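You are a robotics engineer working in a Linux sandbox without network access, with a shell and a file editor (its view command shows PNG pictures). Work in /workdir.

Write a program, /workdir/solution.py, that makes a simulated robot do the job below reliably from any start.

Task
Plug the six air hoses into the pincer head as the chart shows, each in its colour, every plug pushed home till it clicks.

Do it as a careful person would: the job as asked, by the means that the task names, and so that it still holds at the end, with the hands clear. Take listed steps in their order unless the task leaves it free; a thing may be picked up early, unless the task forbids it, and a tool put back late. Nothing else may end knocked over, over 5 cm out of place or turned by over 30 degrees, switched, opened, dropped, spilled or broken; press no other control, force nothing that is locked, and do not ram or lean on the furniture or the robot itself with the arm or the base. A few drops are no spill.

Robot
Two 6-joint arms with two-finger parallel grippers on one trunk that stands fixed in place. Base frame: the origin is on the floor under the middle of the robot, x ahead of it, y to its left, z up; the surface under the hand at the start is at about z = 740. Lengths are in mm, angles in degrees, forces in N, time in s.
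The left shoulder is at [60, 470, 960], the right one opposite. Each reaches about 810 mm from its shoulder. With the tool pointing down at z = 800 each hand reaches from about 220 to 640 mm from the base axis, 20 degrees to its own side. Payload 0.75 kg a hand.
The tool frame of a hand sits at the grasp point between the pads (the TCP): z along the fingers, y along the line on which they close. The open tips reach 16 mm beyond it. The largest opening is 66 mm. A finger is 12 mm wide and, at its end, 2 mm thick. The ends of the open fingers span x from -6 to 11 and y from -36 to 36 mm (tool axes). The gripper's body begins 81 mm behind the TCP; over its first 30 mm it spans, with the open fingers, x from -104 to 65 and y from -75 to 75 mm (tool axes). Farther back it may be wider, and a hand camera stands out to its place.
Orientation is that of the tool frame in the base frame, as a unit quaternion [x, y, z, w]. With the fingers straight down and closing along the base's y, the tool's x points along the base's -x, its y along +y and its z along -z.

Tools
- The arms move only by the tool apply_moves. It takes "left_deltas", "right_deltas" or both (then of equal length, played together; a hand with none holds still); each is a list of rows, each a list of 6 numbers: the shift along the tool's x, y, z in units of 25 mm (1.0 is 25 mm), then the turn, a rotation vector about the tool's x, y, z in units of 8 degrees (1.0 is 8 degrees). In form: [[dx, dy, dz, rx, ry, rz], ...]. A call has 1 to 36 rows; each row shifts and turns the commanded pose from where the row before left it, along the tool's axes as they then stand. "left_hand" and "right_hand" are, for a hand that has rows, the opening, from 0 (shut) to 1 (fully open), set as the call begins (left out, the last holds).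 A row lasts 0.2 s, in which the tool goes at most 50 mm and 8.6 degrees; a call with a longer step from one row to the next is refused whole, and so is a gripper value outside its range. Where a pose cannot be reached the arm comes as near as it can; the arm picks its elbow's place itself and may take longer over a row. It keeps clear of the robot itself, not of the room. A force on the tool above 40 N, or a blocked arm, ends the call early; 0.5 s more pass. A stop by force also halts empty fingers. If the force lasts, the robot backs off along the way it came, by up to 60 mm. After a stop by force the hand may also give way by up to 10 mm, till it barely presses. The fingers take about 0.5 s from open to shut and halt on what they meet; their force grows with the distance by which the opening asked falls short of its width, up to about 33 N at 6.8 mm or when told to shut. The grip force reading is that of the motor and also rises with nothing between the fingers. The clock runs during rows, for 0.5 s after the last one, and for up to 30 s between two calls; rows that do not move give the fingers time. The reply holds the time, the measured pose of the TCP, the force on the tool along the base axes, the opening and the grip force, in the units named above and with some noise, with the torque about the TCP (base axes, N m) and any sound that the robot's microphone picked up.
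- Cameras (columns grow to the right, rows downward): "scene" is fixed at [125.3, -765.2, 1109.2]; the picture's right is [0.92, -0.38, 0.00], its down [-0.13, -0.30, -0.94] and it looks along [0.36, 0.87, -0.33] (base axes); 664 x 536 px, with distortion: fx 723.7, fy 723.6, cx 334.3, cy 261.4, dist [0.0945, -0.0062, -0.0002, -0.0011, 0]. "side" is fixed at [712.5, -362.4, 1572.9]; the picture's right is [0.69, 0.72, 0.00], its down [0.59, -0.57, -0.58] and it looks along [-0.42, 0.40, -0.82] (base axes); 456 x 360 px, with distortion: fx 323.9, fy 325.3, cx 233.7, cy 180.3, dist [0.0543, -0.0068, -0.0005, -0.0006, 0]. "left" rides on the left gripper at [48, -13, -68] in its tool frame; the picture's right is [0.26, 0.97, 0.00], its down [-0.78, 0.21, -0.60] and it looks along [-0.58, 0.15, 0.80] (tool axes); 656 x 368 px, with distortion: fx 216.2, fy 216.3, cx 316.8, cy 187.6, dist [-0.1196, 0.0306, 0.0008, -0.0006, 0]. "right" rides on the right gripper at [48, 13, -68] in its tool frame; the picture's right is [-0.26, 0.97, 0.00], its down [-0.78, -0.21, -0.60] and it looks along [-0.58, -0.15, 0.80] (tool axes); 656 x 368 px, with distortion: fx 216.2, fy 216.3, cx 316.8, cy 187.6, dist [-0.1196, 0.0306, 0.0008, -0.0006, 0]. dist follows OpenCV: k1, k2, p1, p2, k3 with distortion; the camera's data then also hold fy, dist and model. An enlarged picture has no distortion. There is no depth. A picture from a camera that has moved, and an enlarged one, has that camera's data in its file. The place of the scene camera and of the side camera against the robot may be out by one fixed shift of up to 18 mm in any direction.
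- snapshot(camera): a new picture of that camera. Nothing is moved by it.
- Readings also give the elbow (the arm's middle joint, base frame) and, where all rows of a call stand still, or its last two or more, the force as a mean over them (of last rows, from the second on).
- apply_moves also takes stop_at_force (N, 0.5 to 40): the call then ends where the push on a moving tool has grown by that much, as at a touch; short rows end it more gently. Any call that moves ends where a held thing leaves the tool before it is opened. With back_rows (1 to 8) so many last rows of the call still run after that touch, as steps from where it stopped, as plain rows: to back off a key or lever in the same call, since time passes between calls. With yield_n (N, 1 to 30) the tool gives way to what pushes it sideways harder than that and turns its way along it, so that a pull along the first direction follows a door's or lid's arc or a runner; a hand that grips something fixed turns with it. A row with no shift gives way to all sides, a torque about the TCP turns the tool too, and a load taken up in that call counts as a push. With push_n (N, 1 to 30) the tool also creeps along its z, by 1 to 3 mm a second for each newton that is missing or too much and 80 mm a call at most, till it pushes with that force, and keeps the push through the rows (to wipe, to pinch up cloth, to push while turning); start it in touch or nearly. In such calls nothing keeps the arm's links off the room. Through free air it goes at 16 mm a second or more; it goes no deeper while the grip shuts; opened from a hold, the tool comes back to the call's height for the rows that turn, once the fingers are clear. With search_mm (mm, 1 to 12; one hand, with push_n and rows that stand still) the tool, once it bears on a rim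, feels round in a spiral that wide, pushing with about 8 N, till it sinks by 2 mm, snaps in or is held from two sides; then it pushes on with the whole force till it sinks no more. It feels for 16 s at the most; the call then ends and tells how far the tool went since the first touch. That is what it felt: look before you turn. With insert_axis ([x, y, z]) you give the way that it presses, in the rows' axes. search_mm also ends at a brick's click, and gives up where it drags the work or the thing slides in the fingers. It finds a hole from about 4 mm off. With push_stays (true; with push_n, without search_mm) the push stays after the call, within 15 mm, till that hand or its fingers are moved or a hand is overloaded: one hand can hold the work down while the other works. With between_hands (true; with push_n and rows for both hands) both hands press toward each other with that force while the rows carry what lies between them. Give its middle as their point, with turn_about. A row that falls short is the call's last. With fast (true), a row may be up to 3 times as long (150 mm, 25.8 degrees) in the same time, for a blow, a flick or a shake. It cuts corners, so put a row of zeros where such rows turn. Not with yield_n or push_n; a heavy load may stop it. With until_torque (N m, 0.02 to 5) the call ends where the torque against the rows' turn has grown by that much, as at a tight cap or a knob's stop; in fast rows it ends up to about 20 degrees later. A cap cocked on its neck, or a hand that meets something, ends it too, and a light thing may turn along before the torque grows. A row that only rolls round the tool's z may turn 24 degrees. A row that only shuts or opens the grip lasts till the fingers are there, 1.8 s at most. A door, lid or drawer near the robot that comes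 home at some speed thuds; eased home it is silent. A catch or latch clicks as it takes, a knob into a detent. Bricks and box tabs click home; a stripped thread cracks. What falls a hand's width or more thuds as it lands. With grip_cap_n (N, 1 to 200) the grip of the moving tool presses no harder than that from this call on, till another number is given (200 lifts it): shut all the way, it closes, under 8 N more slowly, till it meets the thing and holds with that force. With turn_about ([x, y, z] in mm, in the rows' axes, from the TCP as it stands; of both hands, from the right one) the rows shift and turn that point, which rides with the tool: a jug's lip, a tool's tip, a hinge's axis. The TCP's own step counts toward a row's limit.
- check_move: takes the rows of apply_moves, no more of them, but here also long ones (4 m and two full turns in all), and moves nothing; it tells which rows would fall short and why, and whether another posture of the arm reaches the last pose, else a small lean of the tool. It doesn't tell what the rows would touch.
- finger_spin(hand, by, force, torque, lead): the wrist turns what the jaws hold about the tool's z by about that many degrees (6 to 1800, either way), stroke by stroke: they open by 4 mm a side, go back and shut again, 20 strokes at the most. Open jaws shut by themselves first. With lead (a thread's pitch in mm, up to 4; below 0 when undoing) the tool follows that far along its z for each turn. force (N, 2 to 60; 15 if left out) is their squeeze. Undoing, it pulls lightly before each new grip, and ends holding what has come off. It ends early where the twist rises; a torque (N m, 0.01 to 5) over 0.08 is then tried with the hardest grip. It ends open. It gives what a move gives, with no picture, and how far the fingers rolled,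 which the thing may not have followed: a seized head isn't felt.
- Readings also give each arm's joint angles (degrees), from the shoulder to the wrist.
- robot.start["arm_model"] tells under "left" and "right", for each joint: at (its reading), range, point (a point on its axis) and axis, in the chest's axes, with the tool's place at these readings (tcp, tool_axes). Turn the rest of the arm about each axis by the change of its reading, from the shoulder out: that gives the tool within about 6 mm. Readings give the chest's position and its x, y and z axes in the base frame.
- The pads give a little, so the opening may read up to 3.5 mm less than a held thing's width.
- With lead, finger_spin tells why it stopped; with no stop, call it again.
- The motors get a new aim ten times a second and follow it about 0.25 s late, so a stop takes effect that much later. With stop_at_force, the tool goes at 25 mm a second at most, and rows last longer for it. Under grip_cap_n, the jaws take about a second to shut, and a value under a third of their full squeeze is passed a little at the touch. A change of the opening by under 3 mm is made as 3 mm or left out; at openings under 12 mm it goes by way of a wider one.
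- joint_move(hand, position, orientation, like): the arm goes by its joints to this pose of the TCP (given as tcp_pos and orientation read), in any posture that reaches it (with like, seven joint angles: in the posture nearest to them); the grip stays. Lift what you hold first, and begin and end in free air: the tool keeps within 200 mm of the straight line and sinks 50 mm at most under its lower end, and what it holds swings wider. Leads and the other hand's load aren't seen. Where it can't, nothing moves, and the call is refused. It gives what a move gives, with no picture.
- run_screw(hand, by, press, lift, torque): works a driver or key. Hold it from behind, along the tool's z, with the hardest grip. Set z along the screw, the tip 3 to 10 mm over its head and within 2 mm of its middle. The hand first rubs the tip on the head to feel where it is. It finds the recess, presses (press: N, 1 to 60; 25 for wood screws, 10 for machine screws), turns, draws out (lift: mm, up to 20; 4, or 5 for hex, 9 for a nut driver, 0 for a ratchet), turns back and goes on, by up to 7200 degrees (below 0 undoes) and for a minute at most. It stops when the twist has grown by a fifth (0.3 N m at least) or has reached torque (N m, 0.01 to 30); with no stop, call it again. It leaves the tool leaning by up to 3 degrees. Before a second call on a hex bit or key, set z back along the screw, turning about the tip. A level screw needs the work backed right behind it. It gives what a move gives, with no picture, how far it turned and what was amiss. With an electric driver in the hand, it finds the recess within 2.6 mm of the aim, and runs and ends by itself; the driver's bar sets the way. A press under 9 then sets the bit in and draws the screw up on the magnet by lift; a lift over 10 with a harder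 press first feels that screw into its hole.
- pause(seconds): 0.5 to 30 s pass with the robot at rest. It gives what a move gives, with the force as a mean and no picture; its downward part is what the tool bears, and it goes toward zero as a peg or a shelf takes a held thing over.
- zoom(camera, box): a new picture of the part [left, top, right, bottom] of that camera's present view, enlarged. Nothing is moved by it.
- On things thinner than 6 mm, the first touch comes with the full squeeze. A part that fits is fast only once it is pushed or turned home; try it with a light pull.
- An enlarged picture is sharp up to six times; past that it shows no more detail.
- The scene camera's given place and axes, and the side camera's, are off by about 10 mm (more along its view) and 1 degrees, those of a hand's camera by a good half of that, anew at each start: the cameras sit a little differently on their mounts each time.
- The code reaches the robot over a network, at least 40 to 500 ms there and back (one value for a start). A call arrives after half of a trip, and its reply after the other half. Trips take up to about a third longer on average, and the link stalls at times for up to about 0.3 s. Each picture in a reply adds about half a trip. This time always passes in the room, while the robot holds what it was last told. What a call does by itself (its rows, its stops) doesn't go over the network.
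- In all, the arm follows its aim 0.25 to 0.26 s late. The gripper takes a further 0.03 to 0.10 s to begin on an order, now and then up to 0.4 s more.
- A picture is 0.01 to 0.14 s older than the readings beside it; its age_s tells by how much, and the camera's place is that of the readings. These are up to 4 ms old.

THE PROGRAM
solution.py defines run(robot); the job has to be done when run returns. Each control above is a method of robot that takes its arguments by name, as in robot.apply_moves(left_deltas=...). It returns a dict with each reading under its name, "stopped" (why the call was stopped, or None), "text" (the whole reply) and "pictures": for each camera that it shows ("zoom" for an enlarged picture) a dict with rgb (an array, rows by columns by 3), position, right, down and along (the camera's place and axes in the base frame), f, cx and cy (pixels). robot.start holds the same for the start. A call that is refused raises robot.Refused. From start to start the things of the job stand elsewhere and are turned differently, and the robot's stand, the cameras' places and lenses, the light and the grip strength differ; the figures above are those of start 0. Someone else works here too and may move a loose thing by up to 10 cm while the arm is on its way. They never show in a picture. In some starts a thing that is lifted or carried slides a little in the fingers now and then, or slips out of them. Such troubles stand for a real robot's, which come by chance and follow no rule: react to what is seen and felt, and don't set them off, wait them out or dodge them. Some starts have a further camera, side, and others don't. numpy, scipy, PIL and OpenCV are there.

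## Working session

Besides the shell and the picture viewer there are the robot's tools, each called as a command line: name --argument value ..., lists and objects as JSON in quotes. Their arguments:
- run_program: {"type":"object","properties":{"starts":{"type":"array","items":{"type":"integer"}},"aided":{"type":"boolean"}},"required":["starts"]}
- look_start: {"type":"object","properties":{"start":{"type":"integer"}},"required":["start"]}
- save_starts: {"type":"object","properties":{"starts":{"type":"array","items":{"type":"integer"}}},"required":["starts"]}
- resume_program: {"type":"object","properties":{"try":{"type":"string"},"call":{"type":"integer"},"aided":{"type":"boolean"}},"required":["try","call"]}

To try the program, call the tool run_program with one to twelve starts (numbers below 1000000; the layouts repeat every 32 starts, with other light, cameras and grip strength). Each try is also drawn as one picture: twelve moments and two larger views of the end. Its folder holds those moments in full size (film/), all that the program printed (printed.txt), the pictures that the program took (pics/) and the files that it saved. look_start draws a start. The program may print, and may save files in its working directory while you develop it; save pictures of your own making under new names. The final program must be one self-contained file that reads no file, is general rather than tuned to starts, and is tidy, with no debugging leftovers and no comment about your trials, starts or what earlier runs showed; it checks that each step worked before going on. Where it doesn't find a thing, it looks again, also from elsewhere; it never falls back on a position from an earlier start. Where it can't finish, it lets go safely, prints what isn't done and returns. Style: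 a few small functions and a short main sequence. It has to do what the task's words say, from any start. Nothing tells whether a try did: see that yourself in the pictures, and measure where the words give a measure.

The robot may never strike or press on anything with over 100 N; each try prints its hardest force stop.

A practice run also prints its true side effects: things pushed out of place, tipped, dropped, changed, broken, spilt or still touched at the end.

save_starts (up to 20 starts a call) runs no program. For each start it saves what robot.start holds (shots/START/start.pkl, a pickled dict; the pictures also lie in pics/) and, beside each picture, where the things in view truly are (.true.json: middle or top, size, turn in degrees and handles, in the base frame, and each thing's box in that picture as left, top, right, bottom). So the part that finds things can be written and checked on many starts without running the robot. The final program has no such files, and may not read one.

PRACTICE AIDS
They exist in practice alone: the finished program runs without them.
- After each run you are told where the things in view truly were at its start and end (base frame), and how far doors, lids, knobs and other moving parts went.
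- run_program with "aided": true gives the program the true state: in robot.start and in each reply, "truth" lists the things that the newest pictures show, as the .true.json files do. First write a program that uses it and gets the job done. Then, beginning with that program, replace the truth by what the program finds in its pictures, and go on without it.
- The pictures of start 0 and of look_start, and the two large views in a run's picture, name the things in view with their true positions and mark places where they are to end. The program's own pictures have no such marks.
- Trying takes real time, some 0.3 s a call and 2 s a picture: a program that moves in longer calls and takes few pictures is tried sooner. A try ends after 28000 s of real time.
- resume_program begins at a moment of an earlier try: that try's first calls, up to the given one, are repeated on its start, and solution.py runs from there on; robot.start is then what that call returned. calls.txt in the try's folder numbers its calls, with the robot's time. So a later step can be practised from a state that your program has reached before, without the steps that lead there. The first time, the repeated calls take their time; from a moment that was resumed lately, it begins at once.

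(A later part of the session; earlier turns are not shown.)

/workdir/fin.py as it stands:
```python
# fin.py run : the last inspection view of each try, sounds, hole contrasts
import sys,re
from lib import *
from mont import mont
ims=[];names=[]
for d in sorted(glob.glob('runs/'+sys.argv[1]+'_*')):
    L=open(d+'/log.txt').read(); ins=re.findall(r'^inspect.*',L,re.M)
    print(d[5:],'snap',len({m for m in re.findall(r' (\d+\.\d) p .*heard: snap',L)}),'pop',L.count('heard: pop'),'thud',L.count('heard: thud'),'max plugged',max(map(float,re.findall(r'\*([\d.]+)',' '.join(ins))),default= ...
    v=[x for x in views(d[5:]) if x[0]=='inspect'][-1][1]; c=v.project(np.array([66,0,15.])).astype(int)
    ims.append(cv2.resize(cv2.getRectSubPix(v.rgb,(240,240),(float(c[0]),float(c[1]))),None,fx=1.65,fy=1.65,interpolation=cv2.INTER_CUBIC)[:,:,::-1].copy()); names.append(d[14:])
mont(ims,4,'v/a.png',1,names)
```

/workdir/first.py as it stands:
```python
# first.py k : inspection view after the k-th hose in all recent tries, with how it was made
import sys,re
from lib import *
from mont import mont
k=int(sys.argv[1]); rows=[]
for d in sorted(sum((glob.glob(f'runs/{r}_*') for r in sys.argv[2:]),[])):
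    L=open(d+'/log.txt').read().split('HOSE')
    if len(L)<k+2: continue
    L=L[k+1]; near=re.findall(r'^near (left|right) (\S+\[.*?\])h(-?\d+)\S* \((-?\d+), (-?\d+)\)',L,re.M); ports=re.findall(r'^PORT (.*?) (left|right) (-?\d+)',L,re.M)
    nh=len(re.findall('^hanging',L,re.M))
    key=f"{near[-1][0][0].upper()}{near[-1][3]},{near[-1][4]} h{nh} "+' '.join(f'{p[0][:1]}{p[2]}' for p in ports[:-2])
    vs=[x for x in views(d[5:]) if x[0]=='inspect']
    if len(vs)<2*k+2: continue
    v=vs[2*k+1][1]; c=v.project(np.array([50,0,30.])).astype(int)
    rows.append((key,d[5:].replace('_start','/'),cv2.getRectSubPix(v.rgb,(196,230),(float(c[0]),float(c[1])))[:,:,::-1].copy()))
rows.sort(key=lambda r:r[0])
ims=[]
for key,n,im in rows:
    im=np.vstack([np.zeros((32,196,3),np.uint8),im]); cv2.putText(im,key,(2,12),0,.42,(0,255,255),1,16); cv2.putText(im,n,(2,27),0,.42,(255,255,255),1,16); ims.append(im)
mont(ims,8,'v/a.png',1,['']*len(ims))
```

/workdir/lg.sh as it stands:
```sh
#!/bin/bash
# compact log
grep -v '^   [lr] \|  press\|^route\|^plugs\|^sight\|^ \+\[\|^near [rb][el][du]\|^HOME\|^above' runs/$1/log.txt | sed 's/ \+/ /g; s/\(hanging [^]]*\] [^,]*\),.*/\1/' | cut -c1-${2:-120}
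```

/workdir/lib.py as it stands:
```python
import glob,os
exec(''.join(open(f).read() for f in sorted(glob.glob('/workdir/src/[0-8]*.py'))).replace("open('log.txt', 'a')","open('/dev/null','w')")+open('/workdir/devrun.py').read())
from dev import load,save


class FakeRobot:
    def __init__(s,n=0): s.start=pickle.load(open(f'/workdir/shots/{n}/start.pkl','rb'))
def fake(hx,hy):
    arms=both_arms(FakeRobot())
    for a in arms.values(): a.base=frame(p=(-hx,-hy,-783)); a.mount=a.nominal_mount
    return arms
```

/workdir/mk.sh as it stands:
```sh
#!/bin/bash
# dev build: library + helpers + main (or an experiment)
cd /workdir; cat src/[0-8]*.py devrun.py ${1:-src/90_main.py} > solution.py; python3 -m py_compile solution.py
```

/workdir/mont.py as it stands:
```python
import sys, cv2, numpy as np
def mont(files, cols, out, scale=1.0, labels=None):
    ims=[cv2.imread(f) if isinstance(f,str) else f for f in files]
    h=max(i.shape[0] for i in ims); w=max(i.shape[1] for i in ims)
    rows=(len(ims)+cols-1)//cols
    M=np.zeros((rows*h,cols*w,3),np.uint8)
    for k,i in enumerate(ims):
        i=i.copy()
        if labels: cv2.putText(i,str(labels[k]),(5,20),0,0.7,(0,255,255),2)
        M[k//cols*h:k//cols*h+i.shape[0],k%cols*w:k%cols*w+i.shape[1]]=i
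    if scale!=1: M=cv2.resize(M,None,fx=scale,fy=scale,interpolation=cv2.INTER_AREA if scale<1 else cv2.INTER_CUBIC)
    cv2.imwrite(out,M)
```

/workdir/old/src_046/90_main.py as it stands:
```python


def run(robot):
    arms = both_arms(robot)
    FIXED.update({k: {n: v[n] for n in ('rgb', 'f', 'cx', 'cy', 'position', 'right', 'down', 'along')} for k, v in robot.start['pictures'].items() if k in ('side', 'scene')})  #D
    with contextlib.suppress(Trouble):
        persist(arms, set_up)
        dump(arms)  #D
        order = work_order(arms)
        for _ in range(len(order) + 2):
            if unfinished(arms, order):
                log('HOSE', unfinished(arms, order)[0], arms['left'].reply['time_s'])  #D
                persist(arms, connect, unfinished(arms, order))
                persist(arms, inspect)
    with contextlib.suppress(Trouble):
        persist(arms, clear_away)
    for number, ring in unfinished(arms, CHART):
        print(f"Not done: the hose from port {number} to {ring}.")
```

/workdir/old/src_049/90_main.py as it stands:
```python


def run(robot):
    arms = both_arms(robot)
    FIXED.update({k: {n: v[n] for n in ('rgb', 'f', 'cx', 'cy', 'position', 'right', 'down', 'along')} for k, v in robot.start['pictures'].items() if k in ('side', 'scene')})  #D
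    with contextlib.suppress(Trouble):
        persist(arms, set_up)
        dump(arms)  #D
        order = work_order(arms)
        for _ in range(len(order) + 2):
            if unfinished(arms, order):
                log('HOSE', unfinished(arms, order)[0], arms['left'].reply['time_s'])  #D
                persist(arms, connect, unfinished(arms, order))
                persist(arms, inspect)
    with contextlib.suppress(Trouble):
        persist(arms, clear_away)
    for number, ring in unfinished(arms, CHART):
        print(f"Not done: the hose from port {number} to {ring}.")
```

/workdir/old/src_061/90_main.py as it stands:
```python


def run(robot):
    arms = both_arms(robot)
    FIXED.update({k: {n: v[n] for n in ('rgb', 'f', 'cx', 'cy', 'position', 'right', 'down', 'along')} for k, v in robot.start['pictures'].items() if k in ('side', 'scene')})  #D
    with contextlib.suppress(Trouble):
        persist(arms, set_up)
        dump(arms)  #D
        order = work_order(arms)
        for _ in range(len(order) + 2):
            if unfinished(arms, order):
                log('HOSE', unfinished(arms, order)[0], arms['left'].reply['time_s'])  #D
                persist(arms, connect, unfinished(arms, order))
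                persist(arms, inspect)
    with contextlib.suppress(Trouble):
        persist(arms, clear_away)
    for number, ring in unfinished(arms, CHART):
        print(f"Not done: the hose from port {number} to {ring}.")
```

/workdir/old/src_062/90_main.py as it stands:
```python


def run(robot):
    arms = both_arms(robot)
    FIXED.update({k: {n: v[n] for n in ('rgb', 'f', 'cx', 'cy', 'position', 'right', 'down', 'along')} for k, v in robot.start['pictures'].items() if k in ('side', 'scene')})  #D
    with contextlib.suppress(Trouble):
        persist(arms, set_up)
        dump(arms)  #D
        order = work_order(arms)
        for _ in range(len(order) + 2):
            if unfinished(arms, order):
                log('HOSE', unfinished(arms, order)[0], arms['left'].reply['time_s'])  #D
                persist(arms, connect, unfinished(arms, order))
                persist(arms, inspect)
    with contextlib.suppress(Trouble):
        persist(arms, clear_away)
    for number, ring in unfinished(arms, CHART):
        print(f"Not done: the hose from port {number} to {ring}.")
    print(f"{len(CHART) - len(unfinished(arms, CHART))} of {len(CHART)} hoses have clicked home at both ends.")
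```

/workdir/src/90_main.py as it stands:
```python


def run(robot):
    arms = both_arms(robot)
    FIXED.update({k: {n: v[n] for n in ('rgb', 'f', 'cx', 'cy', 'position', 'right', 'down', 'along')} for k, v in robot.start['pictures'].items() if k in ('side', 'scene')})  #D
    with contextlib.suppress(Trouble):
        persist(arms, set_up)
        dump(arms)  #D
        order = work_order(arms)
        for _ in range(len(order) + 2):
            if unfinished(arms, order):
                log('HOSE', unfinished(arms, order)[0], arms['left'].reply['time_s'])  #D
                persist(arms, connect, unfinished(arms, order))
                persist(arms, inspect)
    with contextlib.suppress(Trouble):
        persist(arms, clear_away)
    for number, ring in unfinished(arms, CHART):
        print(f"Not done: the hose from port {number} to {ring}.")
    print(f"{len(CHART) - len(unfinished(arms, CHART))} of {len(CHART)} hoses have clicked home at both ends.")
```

```bash
cd /workdir; python3 first.py 1 063; for s in 127 124; do ./lg.sh 063_start$s | grep -v "^shut\|^held\|^stands\|^started\|^cal"; done
```

```text
HOSE ('3', 'TOE red') 188.7
near left red[ 71.8 270.1 -36.1]h-54p1s0.57 (42, 0)
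BESIDE
near right red[ -93.3 -213.4 -36.2]h93p0s0.48 (42, 0)
hanging [-28.3 -95.4 215. ] [red[-18.7 -81.7 214.4]h125p-86s0.48
PORT TOE red left -80 4 275.5
PORT 3 right 20 12 305.6
PORT 3 left -80 5 355.7
contact [ 0.3 -1.7 -1.7]
PORT TOE red left -110 9 380.0
contact [ 0.4 -1.6 -1.5]
inspect 3.0 3.1 *0.7 2.1 1.0 0.8 3.3 *0.8 3.1 2.6 2.5 2.6
inspect 1.3 2.2 *0.7 2.3 2.4 2.3 2.2 *0.9 2.4 2.4 2.3 0.9
HOSE ('5', 'TOE blue') 429.9
near right blue[ 219.7 -219.1 -36.2]h91p4s0.60 (42, -8)
hanging [-28.3 -95.4 215. ] [blue[-11.3 -81.8 223.1]h119p-85s0.50]
PORT TOE blue left -90 10 498.7
PORT 5 right 20 4 535.4
PORT 5 right 90 5 589.0
contact [-0.8 1.4 -2.1]
PORT TOE blue left -90 10 628.7
contact [-0.4 -2.3 -0.7]
inspect 2.9 3.0 *0.6 1.3 *0.6 2.8 3.3 *0.8 3.0 2.6 *0.9 2.6
inspect 1.3 2.2 *0.8 1.5 *0.7 2.2 2.4 *0.9 2.4 2.4 *1.0 1.4
HOSE ('3', 'TOE red') 173.2
near left red[ 34.2 217.5 -36.2]h-117p0s0.54 (42, 0)
hanging [-83.4 -99.6 215. ] [red[ -67.7 -112.8 211.5]h-106p-86s0.50
PORT TOE red right 50 14 245.8
PORT 3 left -20 5 279.9
PORT 3 left -80 5 326.5
contact [ 2.3 -1.5 -0.8]
PORT TOE red left -100 11 358.6
contact [-0.5 -0.4 -2. ]
inspect 3.0 3.1 *0.6 2.9 3.2 3.4 3.3 *0.7 1.1 2.8 2.8 2.9
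inspect 2.0 2.0 *0.7 2.1 2.2 2.2 2.1 *0.8 2.4 2.3 2.3 2.4
HOSE ('5', 'TOE blue') 404.1
near right blue[ 78.6 -244.4 -36.2]h122p0s0.52 (42, -8)
hanging [-83.4 -99.6 215. ] [blue[-62.5 -85.3 224. ]h115p-84s0.48
PORT TOE blue left -80 14 476.2
PORT 5 right 20 4 512.9
PORT 5 right 80 5 557.9
contact [-1.1 1.6 -2. ]
PORT TOE blue left -80 13 593.2
contact [ 0.9 -1.7 -1.2]
inspect 3.1 3.0 *0.7 3.7 *0.9 3.6 3.4 *0.7 2.2 2.8 *0.8 2.9
inspect 1.3 2.0 *0.8 2.4 *0.8 2.2 1.1 *0.8 2.5 2.3 *0.8 2.5
```

View /workdir/v/a.png

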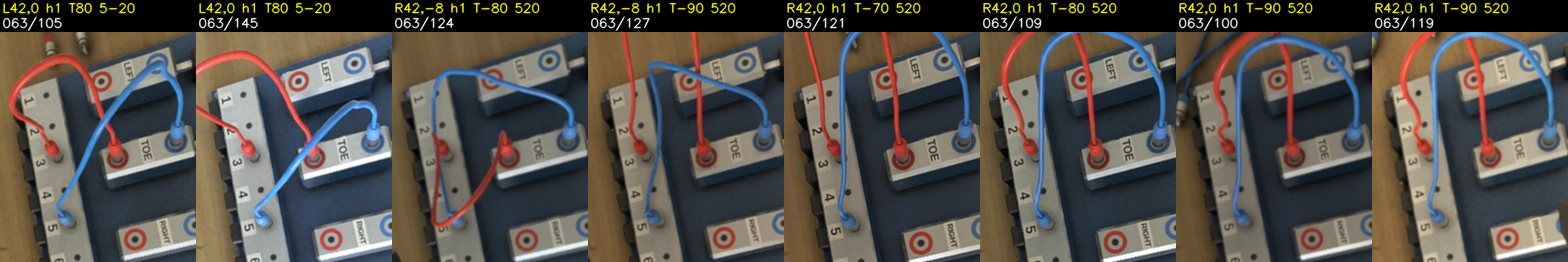

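```bash
cd /workdir; ./mk.sh; cp -r src old/src_064
```

```text
(no output)
```

run_program --starts '[129,130,131,133,134,135,138,140,144,150,156,159]'

```text
start 129: the program ran to its end; ended at 2561 s after 1136 calls; force stops 0; side effects: none; picture: runs/064_start129/film.png
truly, at the start (base frame, mm): blue air hose middle [288.0, 377.0, 743.0]; blue hose plug middle [311.0, 277.0, 747.0], turned -154.0 degrees; blue hose plug middle [350.0, 297.0, 747.0], turned -154.0 degrees; red air hose middle [469.0, 446.0, 745.0]; red hose plug middle [457.0, 343.0, 747.0], turned -178.0 degrees; red hose plug middle [502.0, 353.0, 747.0], turned -160.0 degrees; red air hose middle [525.0, 412.0, 743.0]; red hose plug middle [544.0, 314.0, 747.0], turned -155.0 degrees; red hose plug middle [585.0, 330.0, 747.0], turned -158.0 degrees; red air hose middle [389.0, -232.0, 743.0]; red hose plug middle [362.0, -134.0, 747.0], turned -179.0 degrees; red hose plug middle [406.0, -132.0, 747.0], turned -178.0 degrees; blue air hose middle [494.0, -216.0, 743.0]; blue hose plug middle [449.0, -126.0, 747.0], turned -176.0 degrees; blue hose plug middle [491.0, -115.0, 747.0], turned 15.0 degrees; blue air hose middle [646.0, -199.0, 743.0]
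truly, at the end (base frame, mm): blue air hose middle [498.0, 151.0, 861.0]; blue hose plug middle [570.0, 195.0, 791.0], turned -11.0 degrees; blue hose plug middle [438.0, 200.0, 791.0], turned 34.0 degrees; red air hose middle [441.0, 113.0, 806.0]; red hose plug middle [438.0, 120.0, 791.0], turned 175.0 degrees; red hose plug middle [505.0, 100.0, 791.0], turned 139.0 degrees; red air hose middle [488.0, 51.0, 881.0]; red hose plug middle [505.0, 5.0, 791.0], turned 107.0 degrees; red hose plug middle [438.0, 80.0, 791.0], turned 172.0 degrees; red air hose middle [480.0, 186.0, 887.0]; red hose plug middle [505.0, 195.0, 791.0], turned 89.0 degrees; red hose plug middle [438.0, 160.0, 791.0], turned 31.0 degrees; blue air hose middle [491.0, 111.0, 857.0]; blue hose plug middle [570.0, 100.0, 791.0], turned 89.0 degrees; blue hose plug middle [438.0, 40.0, 791.0], turned 20.0 degrees; blue air hose middle [508.0, 37.0, 872.0]
Trouble: the fingers missed the plug.
Trouble: the plug is stuck in port 3.
Trouble: the plug in port 3 did not click.
Trouble: the plug did not stay in port LEFT blue.
6 of 6 hoses have clicked home at both ends.

start 130: the program ran to its end; ended at 1897 s after 732 calls; force stops 0; side effects: none; picture: runs/064_start130/film.png
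truly, at the start (base frame, mm): blue air hose middle [315.0, 229.0, 746.0]; blue hose plug middle [230.0, 178.0, 747.0], turned 140.0 degrees; blue hose plug middle [270.0, 133.0, 747.0], turned 146.0 degrees; red air hose middle [342.0, 248.0, 743.0]; red hose plug middle [366.0, 150.0, 747.0], turned 26.0 degrees; red hose plug middle [405.0, 170.0, 747.0], turned -156.0 degrees; red air hose middle [500.0, 228.0, 743.0]; red hose plug middle [474.0, 130.0, 747.0], turned -2.0 degrees; red hose plug middle [518.0, 129.0, 747.0], turned 177.0 degrees; red air hose middle [271.0, -391.0, 743.0]; red hose plug middle [248.0, -292.0, 747.0], turned 179.0 degrees; red hose plug middle [292.0, -291.0, 747.0], turned 180.0 degrees; blue air hose middle [357.0, -409.0, 743.0]; blue hose plug middle [333.0, -311.0, 747.0], turned 171.0 degrees; blue hose plug middle [377.0, -310.0, 747.0], turned 2.0 degrees; blue air hose middle [503.0, -423.0, 743.0]
truly, at the end (base frame, mm): blue air hose middle [411.0, -228.0, 841.0]; blue hose plug middle [470.0, -195.0, 791.0], turned 104.0 degrees; blue hose plug middle [338.0, -200.0, 791.0], turned -129.0 degrees; red air hose middle [381.0, -104.0, 886.0]; red hose plug middle [405.0, -100.0, 791.0], turned 114.0 degrees; red hose plug middle [338.0, -80.0, 791.0], turned 156.0 degrees; red air hose middle [383.0, -160.0, 883.0]; red hose plug middle [405.0, -194.0, 791.0], turned 103.0 degrees; red hose plug middle [338.0, -120.0, 791.0], turned 158.0 degrees; red air hose middle [388.0, -32.0, 884.0]; red hose plug middle [405.0, -6.0, 791.0], turned 62.0 degrees; red hose plug middle [338.0, -40.0, 791.0], turned -7.0 degrees; blue air hose middle [412.0, -3.0, 884.0]; blue hose plug middle [470.0, -6.0, 791.0], turned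 65.0 degrees; blue hose plug middle [338.0, 0.0, 791.0], turned -1.0 degrees; blue air hose middle [409.0, -120.0, 881.0]
6 of 6 hoses have clicked home at both ends.

start 131: the program ran to its end; ended at 1652 s after 726 calls; force stops 0; side effects: none; picture: runs/064_start131/film.png
truly, at the start (base frame, mm): blue air hose middle [258.0, 281.0, 743.0]; blue hose plug middle [206.0, 194.0, 747.0], turned -17.0 degrees; blue hose plug middle [248.0, 181.0, 747.0], turned -17.0 degrees; red air hose middle [390.0, 291.0, 743.0]; red hose plug middle [328.0, 212.0, 747.0], turned -25.0 degrees; red hose plug middle [367.0, 193.0, 747.0], turned 154.0 degrees; red air hose middle [494.0, 304.0, 743.0]; red hose plug middle [465.0, 207.0, 747.0], turned -4.0 degrees; red hose plug middle [509.0, 204.0, 747.0], turned 175.0 degrees; red air hose middle [235.0, -405.0, 743.0]; red hose plug middle [218.0, -299.0, 747.0], turned 180.0 degrees; red hose plug middle [265.0, -314.0, 747.0], turned 177.0 degrees; blue air hose middle [333.0, -343.0, 743.0]; blue hose plug middle [321.0, -241.0, 747.0], turned 177.0 degrees; blue hose plug middle [363.0, -250.0, 747.0], turned -7.0 degrees; blue air hose middle [420.0, -408.0, 743.0]
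truly, at the end (base frame, mm): blue air hose middle [404.0, -189.0, 846.0]; blue hose plug middle [469.0, -145.0, 791.0], turned 104.0 degrees; blue hose plug middle [338.0, -150.0, 791.0], turned 148.0 degrees; red air hose middle [385.0, -107.0, 882.0]; red hose plug middle [405.0, -145.0, 791.0], turned 112.0 degrees; red hose plug middle [338.0, -70.0, 791.0], turned 170.0 degrees; red air hose middle [380.0, -50.0, 886.0]; red hose plug middle [405.0, -50.0, 791.0], turned 120.0 degrees; red hose plug middle [338.0, -30.0, 791.0], turned 148.0 degrees; red air hose middle [388.0, 11.0, 883.0]; red hose plug middle [405.0, 44.0, 791.0], turned 55.0 degrees; red hose plug middle [338.0, 10.0, 791.0], turned 12.0 degrees; blue air hose middle [412.0, 47.0, 884.0]; blue hose plug middle [470.0, 44.0, 791.0], turned 67.0 degrees; blue hose plug middle [338.0, 50.0, 791.0], turned -11.0 degrees; blue air hose middle [423.0, -113.0, 825.0]
6 of 6 hoses have clicked home at both ends.

start 133: the program ran to its end; ended at 1682 s after 766 calls; force stops 0; side effects: none; picture: runs/064_start133/film.png
truly, at the start (base frame, mm): blue air hose middle [450.0, 422.0, 745.0]; blue hose plug middle [389.0, 339.0, 747.0], turned -30.0 degrees; blue hose plug middle [432.0, 322.0, 747.0], turned -22.0 degrees; red air hose middle [401.0, 354.0, 743.0]; red hose plug middle [372.0, 257.0, 747.0], turned 162.0 degrees; red hose plug middle [416.0, 254.0, 747.0], turned 1.0 degrees; red air hose middle [550.0, 383.0, 743.0]; red hose plug middle [530.0, 284.0, 747.0], turned 2.0 degrees; red hose plug middle [574.0, 285.0, 747.0], turned -179.0 degrees; red air hose middle [356.0, -249.0, 743.0]; red hose plug middle [342.0, -149.0, 747.0], turned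 174.0 degrees; red hose plug middle [386.0, -152.0, 747.0], turned 175.0 degrees; blue air hose middle [494.0, -263.0, 743.0]; blue hose plug middle [485.0, -162.0, 747.0], turned 162.0 degrees; blue hose plug middle [529.0, -168.0, 747.0], turned -7.0 degrees; blue air hose middle [630.0, -259.0, 743.0]
truly, at the end (base frame, mm): blue air hose middle [501.0, -4.0, 856.0]; blue hose plug middle [438.0, -50.0, 791.0], turned -171.0 degrees; blue hose plug middle [570.0, -45.0, 791.0], turned 76.0 degrees; red air hose middle [491.0, -5.0, 880.0]; red hose plug middle [505.0, -45.0, 791.0], turned 102.0 degrees; red hose plug middle [438.0, 30.0, 791.0], turned 173.0 degrees; red air hose middle [481.0, 57.0, 887.0]; red hose plug middle [505.0, 50.0, 791.0], turned 93.0 degrees; red hose plug middle [438.0, 70.0, 791.0], turned 152.0 degrees; red air hose middle [486.0, 140.0, 884.0]; red hose plug middle [505.0, 145.0, 791.0], turned 91.0 degrees; red hose plug middle [438.0, 110.0, 791.0], turned 32.0 degrees; blue air hose middle [506.0, 41.0, 876.0]; blue hose plug middle [570.0, 50.0, 791.0], turned 74.0 degrees; blue hose plug middle [438.0, -10.0, 791.0], turned 33.0 degrees; blue air hose middle [505.0, 131.0, 874.0]
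Trouble: stopped in row 7 (right hand): the held thing left the tool.
6 of 6 hoses have clicked home at both ends.

start 134: the program ran to its end; ended at 1680 s after 743 calls; force stops 0; side effects: none; picture: runs/064_start134/film.png
truly, at the start (base frame, mm): blue air hose middle [341.0, 289.0, 743.0]; blue hose plug middle [280.0, 208.0, 747.0], turned -25.0 degrees; blue hose plug middle [320.0, 190.0, 747.0], turned -24.0 degrees; red air hose middle [413.0, 308.0, 743.0]; red hose plug middle [376.0, 214.0, 747.0], turned -8.0 degrees; red hose plug middle [420.0, 207.0, 747.0], turned 172.0 degrees; red air hose middle [531.0, 245.0, 743.0]; red hose plug middle [472.0, 164.0, 747.0], turned -23.0 degrees; red hose plug middle [512.0, 146.0, 747.0], turned 156.0 degrees; red air hose middle [255.0, -331.0, 743.0]; red hose plug middle [254.0, -230.0, 747.0], turned 166.0 degrees; red hose plug middle [298.0, -239.0, 747.0], turned 167.0 degrees; blue air hose middle [409.0, -411.0, 743.0]; blue hose plug middle [382.0, -314.0, 747.0], turned 172.0 degrees; blue hose plug middle [426.0, -311.0, 747.0], turned 3.0 degrees; blue air hose middle [527.0, -355.0, 743.0]
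truly, at the end (base frame, mm): blue air hose middle [411.0, -179.0, 840.0]; blue hose plug middle [470.0, -145.0, 791.0], turned 108.0 degrees; blue hose plug middle [338.0, -150.0, 791.0], turned -121.0 degrees; red air hose middle [387.0, -104.0, 882.0]; red hose plug middle [405.0, -145.0, 791.0], turned 113.0 degrees; red hose plug middle [338.0, -70.0, 791.0], turned 175.0 degrees; red air hose middle [378.0, -56.0, 885.0]; red hose plug middle [405.0, -50.0, 791.0], turned 102.0 degrees; red hose plug middle [338.0, -30.0, 791.0], turned 162.0 degrees; red air hose middle [388.0, 14.0, 884.0]; red hose plug middle [405.0, 45.0, 791.0], turned 59.0 degrees; red hose plug middle [338.0, 10.0, 791.0], turned -5.0 degrees; blue air hose middle [410.0, -71.0, 881.0]; blue hose plug middle [470.0, -50.0, 791.0], turned 67.0 degrees; blue hose plug middle [338.0, -110.0, 791.0], turned 22.0 degrees; blue air hose middle [396.0, 1.0, 843.0]
Trouble: stopped in row 11 (right hand): the held thing left the tool.
6 of 6 hoses have clicked home at both ends.

start 135: the program ran to its end; ended at 2047 s after 755 calls; force stops 0; side effects: none; picture: runs/064_start135/film.png
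truly, at the start (base frame, mm): blue air hose middle [282.0, 346.0, 743.0]; blue hose plug middle [222.0, 264.0, 747.0], turned -23.0 degrees; blue hose plug middle [262.0, 246.0, 747.0], turned -23.0 degrees; red air hose middle [390.0, 386.0, 743.0]; red hose plug middle [325.0, 309.0, 747.0], turned -27.0 degrees; red hose plug middle [364.0, 289.0, 747.0], turned 152.0 degrees; red air hose middle [566.0, 342.0, 743.0]; red hose plug middle [497.0, 268.0, 747.0], turned -30.0 degrees; red hose plug middle [535.0, 246.0, 747.0], turned 149.0 degrees; red air hose middle [291.0, -246.0, 743.0]; red hose plug middle [264.0, -148.0, 747.0], turned -179.0 degrees; red hose plug middle [309.0, -146.0, 747.0], turned -178.0 degrees; blue air hose middle [383.0, -296.0, 743.0]; blue hose plug middle [379.0, -195.0, 747.0], turned 159.0 degrees; blue hose plug middle [422.0, -203.0, 747.0], turned -10.0 degrees; blue air hose middle [497.0, -282.0, 743.0]
truly, at the end (base frame, mm): blue air hose middle [412.0, -45.0, 884.0]; blue hose plug middle [470.0, -45.0, 791.0], turned 112.0 degrees; blue hose plug middle [338.0, -50.0, 791.0], turned -168.0 degrees; red air hose middle [388.0, -4.0, 882.0]; red hose plug middle [405.0, -44.0, 791.0], turned 105.0 degrees; red hose plug middle [338.0, 30.0, 791.0], turned 171.0 degrees; red air hose middle [387.0, 74.0, 849.0]; red hose plug middle [405.0, 145.0, 791.0], turned 101.0 degrees; red hose plug middle [338.0, 110.0, 791.0], turned 75.0 degrees; red air hose middle [382.0, 49.0, 886.0]; red hose plug middle [405.0, 50.0, 791.0], turned 65.0 degrees; red hose plug middle [338.0, 70.0, 791.0], turned 22.0 degrees; blue air hose middle [423.0, -10.0, 814.0]; blue hose plug middle [338.0, -10.0, 791.0], turned 27.0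 degrees; blue hose plug middle [470.0, 50.0, 791.0], turned 101.0 degrees; blue air hose middle [395.0, 102.0, 847.0]
Trouble: stopped in row 8 (right hand): the held thing left the tool.
6 of 6 hoses have clicked home at both ends.

start 138: the program ran to its end; ended at 1810 s after 725 calls; force stops 0; side effects: none; picture: runs/064_start138/film.png
truly, at the start (base frame, mm): blue air hose middle [277.0, 378.0, 746.0]; blue hose plug middle [248.0, 285.0, 747.0], turned 171.0 degrees; blue hose plug middle [296.0, 282.0, 747.0], turned -165.0 degrees; red air hose middle [379.0, 351.0, 743.0]; red hose plug middle [375.0, 250.0, 747.0], turned 7.0 degrees; red hose plug middle [418.0, 257.0, 747.0], turned -169.0 degrees; red air hose middle [518.0, 328.0, 743.0]; red hose plug middle [531.0, 228.0, 747.0], turned 21.0 degrees; red hose plug middle [572.0, 243.0, 747.0], turned -160.0 degrees; red air hose middle [263.0, -331.0, 743.0]; red hose plug middle [214.0, -242.0, 747.0], turned -165.0 degrees; red hose plug middle [257.0, -230.0, 747.0], turned -164.0 degrees; blue air hose middle [341.0, -334.0, 743.0]; blue hose plug middle [352.0, -234.0, 747.0], turned 156.0 degrees; blue hose plug middle [394.0, -249.0, 747.0], turned -19.0 degrees; blue air hose middle [522.0, -297.0, 743.0]
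truly, at the end (base frame, mm): blue air hose middle [398.0, -54.0, 857.0]; blue hose plug middle [470.0, -95.0, 791.0], turned -93.0 degrees; blue hose plug middle [338.0, -100.0, 791.0], turned 1.0 degrees; red air hose middle [391.0, -49.0, 881.0]; red hose plug middle [405.0, -95.0, 791.0], turned 112.0 degrees; red hose plug middle [338.0, -20.0, 791.0], turned 180.0 degrees; red air hose middle [383.0, 7.0, 886.0]; red hose plug middle [405.0, 0.0, 791.0], turned 109.0 degrees; red hose plug middle [338.0, 20.0, 791.0], turned 147.0 degrees; red air hose middle [383.0, 70.0, 886.0]; red hose plug middle [405.0, 94.0, 791.0], turned 62.0 degrees; red hose plug middle [338.0, 60.0, 791.0], turned 4.0 degrees; blue air hose middle [412.0, 102.0, 884.0]; blue hose plug middle [470.0, 94.0, 791.0], turned 66.0 degrees; blue hose plug middle [338.0, 100.0, 791.0], turned 12.0 degrees; blue air hose middle [405.0, -8.0, 876.0]
6 of 6 hoses have clicked home at both ends.

start 140: the program ran to its end; ended at 1941 s after 734 calls; force stops 0; side effects: none; picture: runs/064_start140/film.png
truly, at the start (base frame, mm): blue air hose middle [264.0, 339.0, 743.0]; blue hose plug middle [213.0, 251.0, 747.0], turned -17.0 degrees; blue hose plug middle [254.0, 238.0, 747.0], turned -17.0 degrees; red air hose middle [344.0, 348.0, 743.0]; red hose plug middle [319.0, 250.0, 747.0], turned -1.0 degrees; red hose plug middle [363.0, 249.0, 747.0], turned 178.0 degrees; red air hose middle [559.0, 352.0, 743.0]; red hose plug middle [482.0, 287.0, 747.0], turned -37.0 degrees; red hose plug middle [516.0, 260.0, 747.0], turned 142.0 degrees; red air hose middle [239.0, -252.0, 743.0]; red hose plug middle [210.0, -154.0, 747.0], turned -178.0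 degrees; red hose plug middle [254.0, -152.0, 747.0], turned -177.0 degrees; blue air hose middle [332.0, -299.0, 743.0]; blue hose plug middle [324.0, -199.0, 747.0], turned 162.0 degrees; blue hose plug middle [367.0, -205.0, 747.0], turned -7.0 degrees; blue air hose middle [542.0, -284.0, 743.0]
truly, at the end (base frame, mm): blue air hose middle [412.0, -47.0, 884.0]; blue hose plug middle [470.0, -45.0, 791.0], turned 114.0 degrees; blue hose plug middle [338.0, -50.0, 791.0], turned -175.0 degrees; red air hose middle [386.0, -5.0, 883.0]; red hose plug middle [405.0, -45.0, 791.0], turned 112.0 degrees; red hose plug middle [338.0, 30.0, 791.0], turned 174.0 degrees; red air hose middle [381.0, 48.0, 886.0]; red hose plug middle [405.0, 50.0, 791.0], turned 105.0 degrees; red hose plug middle [338.0, 70.0, 791.0], turned 151.0 degrees; red air hose middle [380.0, 127.0, 888.0]; red hose plug middle [405.0, 145.0, 791.0], turned 71.0 degrees; red hose plug middle [338.0, 110.0, 791.0], turned 31.0 degrees; blue air hose middle [413.0, 138.0, 880.0]; blue hose plug middle [470.0, 144.0, 791.0], turned 63.0 degrees; blue hose plug middle [338.0, 150.0, 791.0], turned -86.0 degrees; blue air hose middle [408.0, 32.0, 880.0]
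6 of 6 hoses have clicked home at both ends.

start 144: the program ran to its end; ended at 1882 s after 762 calls; force stops 0; side effects: none; picture: runs/064_start144/film.png
truly, at the start (base frame, mm): blue air hose middle [308.0, 423.0, 743.0]; blue hose plug middle [273.0, 328.0, 747.0], turned -7.0 degrees; blue hose plug middle [316.0, 322.0, 747.0], turned -7.0 degrees; red air hose middle [408.0, 416.0, 743.0]; red hose plug middle [367.0, 324.0, 747.0], turned -11.0 degrees; red hose plug middle [410.0, 315.0, 747.0], turned 168.0 degrees; red air hose middle [482.0, 396.0, 743.0]; red hose plug middle [499.0, 297.0, 747.0], turned 26.0 degrees; red hose plug middle [540.0, 313.0, 747.0], turned -158.0 degrees; red air hose middle [271.0, -202.0, 743.0]; red hose plug middle [209.0, -122.0, 747.0], turned -157.0 degrees; red hose plug middle [248.0, -103.0, 747.0], turned -156.0 degrees; blue air hose middle [381.0, -206.0, 743.0]; blue hose plug middle [383.0, -105.0, 747.0], turned 156.0 degrees; blue hose plug middle [426.0, -115.0, 747.0], turned -13.0 degrees; blue air hose middle [493.0, -235.0, 743.0]
truly, at the end (base frame, mm): blue air hose middle [411.0, 4.0, 885.0]; blue hose plug middle [470.0, 5.0, 791.0], turned 112.0 degrees; blue hose plug middle [338.0, 0.0, 791.0], turned -173.0 degrees; red air hose middle [380.0, 98.0, 886.0]; red hose plug middle [405.0, 100.0, 791.0], turned 104.0 degrees; red hose plug middle [338.0, 120.0, 791.0], turned 152.0 degrees; red air hose middle [388.0, 48.0, 882.0]; red hose plug middle [405.0, 5.0, 791.0], turned 110.0 degrees; red hose plug middle [338.0, 80.0, 791.0], turned 171.0 degrees; red air hose middle [380.0, 204.0, 883.0]; red hose plug middle [405.0, 195.0, 791.0], turned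 79.0 degrees; red hose plug middle [338.0, 161.0, 791.0], turned 35.0 degrees; blue air hose middle [408.0, 176.0, 879.0]; blue hose plug middle [470.0, 194.0, 791.0], turned 66.0 degrees; blue hose plug middle [338.0, 200.0, 791.0], turned -85.0 degrees; blue air hose middle [408.0, 82.0, 880.0]
6 of 6 hoses have clicked home at both ends.

start 150: the program ran to its end; ended at 2192 s after 988 calls; force stops 0; side effects: none; picture: runs/064_start150/film.png
truly, at the start (base frame, mm): blue air hose middle [393.0, 351.0, 743.0]; blue hose plug middle [319.0, 282.0, 747.0], turned -34.0 degrees; blue hose plug middle [356.0, 257.0, 747.0], turned -33.0 degrees; red air hose middle [496.0, 423.0, 743.0]; red hose plug middle [482.0, 323.0, 747.0], turned 5.0 degrees; red hose plug middle [526.0, 326.0, 747.0], turned -176.0 degrees; red air hose middle [643.0, 431.0, 743.0]; red hose plug middle [596.0, 342.0, 747.0], turned -14.0 degrees; red hose plug middle [639.0, 330.0, 747.0], turned 164.0 degrees; red air hose middle [411.0, -198.0, 743.0]; red hose plug middle [382.0, -101.0, 747.0], turned -177.0 degrees; red hose plug middle [426.0, -98.0, 747.0], turned -177.0 degrees; blue air hose middle [465.0, -254.0, 743.0]; blue hose plug middle [440.0, -156.0, 747.0], turned -179.0 degrees; blue hose plug middle [484.0, -155.0, 747.0], turned 2.0 degrees; blue air hose middle [626.0, -237.0, 743.0]
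truly, at the end (base frame, mm): blue air hose middle [496.0, 141.0, 844.0]; blue hose plug middle [570.0, 195.0, 791.0], turned 89.0 degrees; blue hose plug middle [438.0, 200.0, 791.0], turned 0.0 degrees; red air hose middle [494.0, 60.0, 876.0]; red hose plug middle [505.0, 5.0, 792.0], turned 107.0 degrees; red hose plug middle [438.0, 80.0, 791.0], turned 170.0 degrees; red air hose middle [484.0, 120.0, 836.0]; red hose plug middle [505.0, 195.0, 791.0], turned 109.0 degrees; red hose plug middle [438.0, 160.0, 791.0], turned 14.0 degrees; red air hose middle [487.0, 130.0, 884.0]; red hose plug middle [505.0, 100.0, 791.0], turned 70.0 degrees; red hose plug middle [438.0, 120.0, 791.0], turned 33.0 degrees; blue air hose middle [508.0, 86.0, 878.0]; blue hose plug middle [570.0, 100.0, 791.0], turned 58.0 degrees; blue hose plug middle [438.0, 40.0, 791.0], turned 30.0 degrees; blue air hose middle [510.0, 42.0, 868.0]
Trouble: the plug in port RIGHT blue did not click.
Trouble: the plug did not sit properly in the fingers.
Trouble: the plug is stuck in port 6.
6 of 6 hoses have clicked home at both ends.

start 156: the program ran to its end; ended at 1999 s after 809 calls; force stops 0; side effects: none; picture: runs/064_start156/film.png
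truly, at the start (base frame, mm): blue air hose middle [330.0, 428.0, 743.0]; blue hose plug middle [333.0, 327.0, 747.0], turned 15.0 degrees; blue hose plug middle [375.0, 337.0, 747.0], turned 15.0 degrees; red air hose middle [500.0, 415.0, 743.0]; red hose plug middle [434.0, 338.0, 747.0], turned -27.0 degrees; red hose plug middle [473.0, 318.0, 747.0], turned 152.0 degrees; red air hose middle [702.0, 385.0, 743.0]; red hose plug middle [652.0, 297.0, 747.0], turned -16.0 degrees; red hose plug middle [694.0, 284.0, 747.0], turned 163.0 degrees; red air hose middle [339.0, -220.0, 743.0]; red hose plug middle [312.0, -122.0, 747.0], turned -179.0 degrees; red hose plug middle [356.0, -120.0, 747.0], turned -178.0 degrees; blue air hose middle [554.0, -239.0, 743.0]; blue hose plug middle [481.0, -169.0, 747.0], turned -157.0 degrees; blue hose plug middle [518.0, -145.0, 747.0], turned 34.0 degrees; blue air hose middle [659.0, -231.0, 743.0]
truly, at the end (base frame, mm): blue air hose middle [511.0, 3.0, 885.0]; blue hose plug middle [570.0, 5.0, 791.0], turned 99.0 degrees; blue hose plug middle [438.0, 0.0, 791.0], turned -175.0 degrees; red air hose middle [478.0, 38.0, 885.0]; red hose plug middle [505.0, 5.0, 791.0], turned 104.0 degrees; red hose plug middle [438.0, 80.0, 791.0], turned 175.0 degrees; red air hose middle [480.0, 122.0, 840.0]; red hose plug middle [505.0, 195.0, 791.0], turned 2.0 degrees; red hose plug middle [438.0, 160.0, 791.0], turned 36.0 degrees; red air hose middle [484.0, 126.0, 886.0]; red hose plug middle [505.0, 100.0, 791.0], turned 76.0 degrees; red hose plug middle [438.0, 120.0, 791.0], turned 36.0 degrees; blue air hose middle [513.0, 176.0, 878.0]; blue hose plug middle [570.0, 194.0, 791.0], turned 77.0 degrees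; blue hose plug middle [438.0, 200.0, 791.0], turned -56.0 degrees; blue air hose middle [501.0, 89.0, 880.0]
6 of 6 hoses have clicked home at both ends.

start 159: the program ran to its end; ended at 1902 s after 795 calls; force stops 0; side effects: none; picture: runs/064_start159/film.png
truly, at the start (base frame, mm): blue air hose middle [361.0, 474.0, 746.0]; blue hose plug middle [310.0, 386.0, 747.0], turned -30.0 degrees; blue hose plug middle [356.0, 372.0, 747.0], turned -137.0 degrees; red air hose middle [386.0, 439.0, 743.0]; red hose plug middle [423.0, 345.0, 747.0], turned 36.0 degrees; red hose plug middle [459.0, 370.0, 747.0], turned -149.0 degrees; red air hose middle [476.0, 398.0, 743.0]; red hose plug middle [508.0, 301.0, 747.0], turned 34.0 degrees; red hose plug middle [544.0, 324.0, 747.0], turned -148.0 degrees; red air hose middle [279.0, -215.0, 743.0]; red hose plug middle [252.0, -117.0, 747.0], turned -179.0 degrees; red hose plug middle [296.0, -115.0, 747.0], turned -178.0 degrees; blue air hose middle [444.0, -191.0, 743.0]; blue hose plug middle [408.0, -97.0, 747.0], turned 178.0 degrees; blue hose plug middle [451.0, -91.0, 747.0], turned 9.0 degrees; blue air hose middle [586.0, -219.0, 743.0]
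truly, at the end (base frame, mm): blue air hose middle [449.0, 48.0, 857.0]; blue hose plug middle [520.0, 5.0, 791.0], turned -110.0 degrees; blue hose plug middle [388.0, 0.0, 791.0], turned 21.0 degrees; red air hose middle [434.0, 121.0, 836.0]; red hose plug middle [455.0, 195.0, 791.0], turned 101.0 degrees; red hose plug middle [388.0, 160.0, 791.0], turned 17.0 degrees; red air hose middle [437.0, 46.0, 882.0]; red hose plug middle [455.0, 5.0, 791.0], turned 100.0 degrees; red hose plug middle [388.0, 80.0, 791.0], turned 170.0 degrees; red air hose middle [434.0, 126.0, 886.0]; red hose plug middle [455.0, 100.0, 791.0], turned 72.0 degrees; red hose plug middle [388.0, 120.0, 791.0], turned 25.0 degrees; blue air hose middle [455.0, 93.0, 876.0]; blue hose plug middle [520.0, 100.0, 791.0], turned 65.0 degrees; blue hose plug middle [388.0, 40.0, 791.0], turned 19.0 degrees; blue air hose middle [462.0, 184.0, 879.0]
6 of 6 hoses have clicked home at both ends.
```

```bash
cd /workdir; python3 fin.py 064
```

```text
064_start129 snap 13 pop 1 thud 0 max plugged 1.0 SNAG 0 PECK 8 MISS 0 stands 3.44
064_start130 snap 12 pop 0 thud 0 max plugged 1.0 SNAG 0 PECK 0 MISS 0 stands 0.88
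064_start131 snap 12 pop 0 thud 0 max plugged 1.0 SNAG 1 PECK 2 MISS 0 stands 1.05
064_start133 snap 12 pop 0 thud 0 max plugged 1.0 SNAG 0 PECK 0 MISS 1 stands 1.07
064_start134 snap 12 pop 0 thud 1 max plugged 1.0 SNAG 0 PECK 0 MISS 0 stands 1.08
064_start135 snap 12 pop 0 thud 1 max plugged 1.1 SNAG 0 PECK 0 MISS 0 stands 1.08
064_start138 snap 12 pop 0 thud 0 max plugged 1.0 SNAG 0 PECK 0 MISS 0 stands 0.98
064_start140 snap 12 pop 0 thud 0 max plugged 1.1 SNAG 0 PECK 0 MISS 0 stands 0.96
064_start144 snap 12 pop 0 thud 0 max plugged 1.0 SNAG 0 PECK 0 MISS 0 stands 1.0
064_start150 snap 13 pop 1 thud 0 max plugged 1.0 SNAG 0 PECK 4 MISS 0 stands 1.03
064_start156 snap 12 pop 0 thud 0 max plugged 1.2 SNAG 0 PECK 0 MISS 0 stands 0.96
064_start159 snap 12 pop 0 thud 0 max plugged 1.3 SNAG 0 PECK 1 MISS 0 stands 1.11
```

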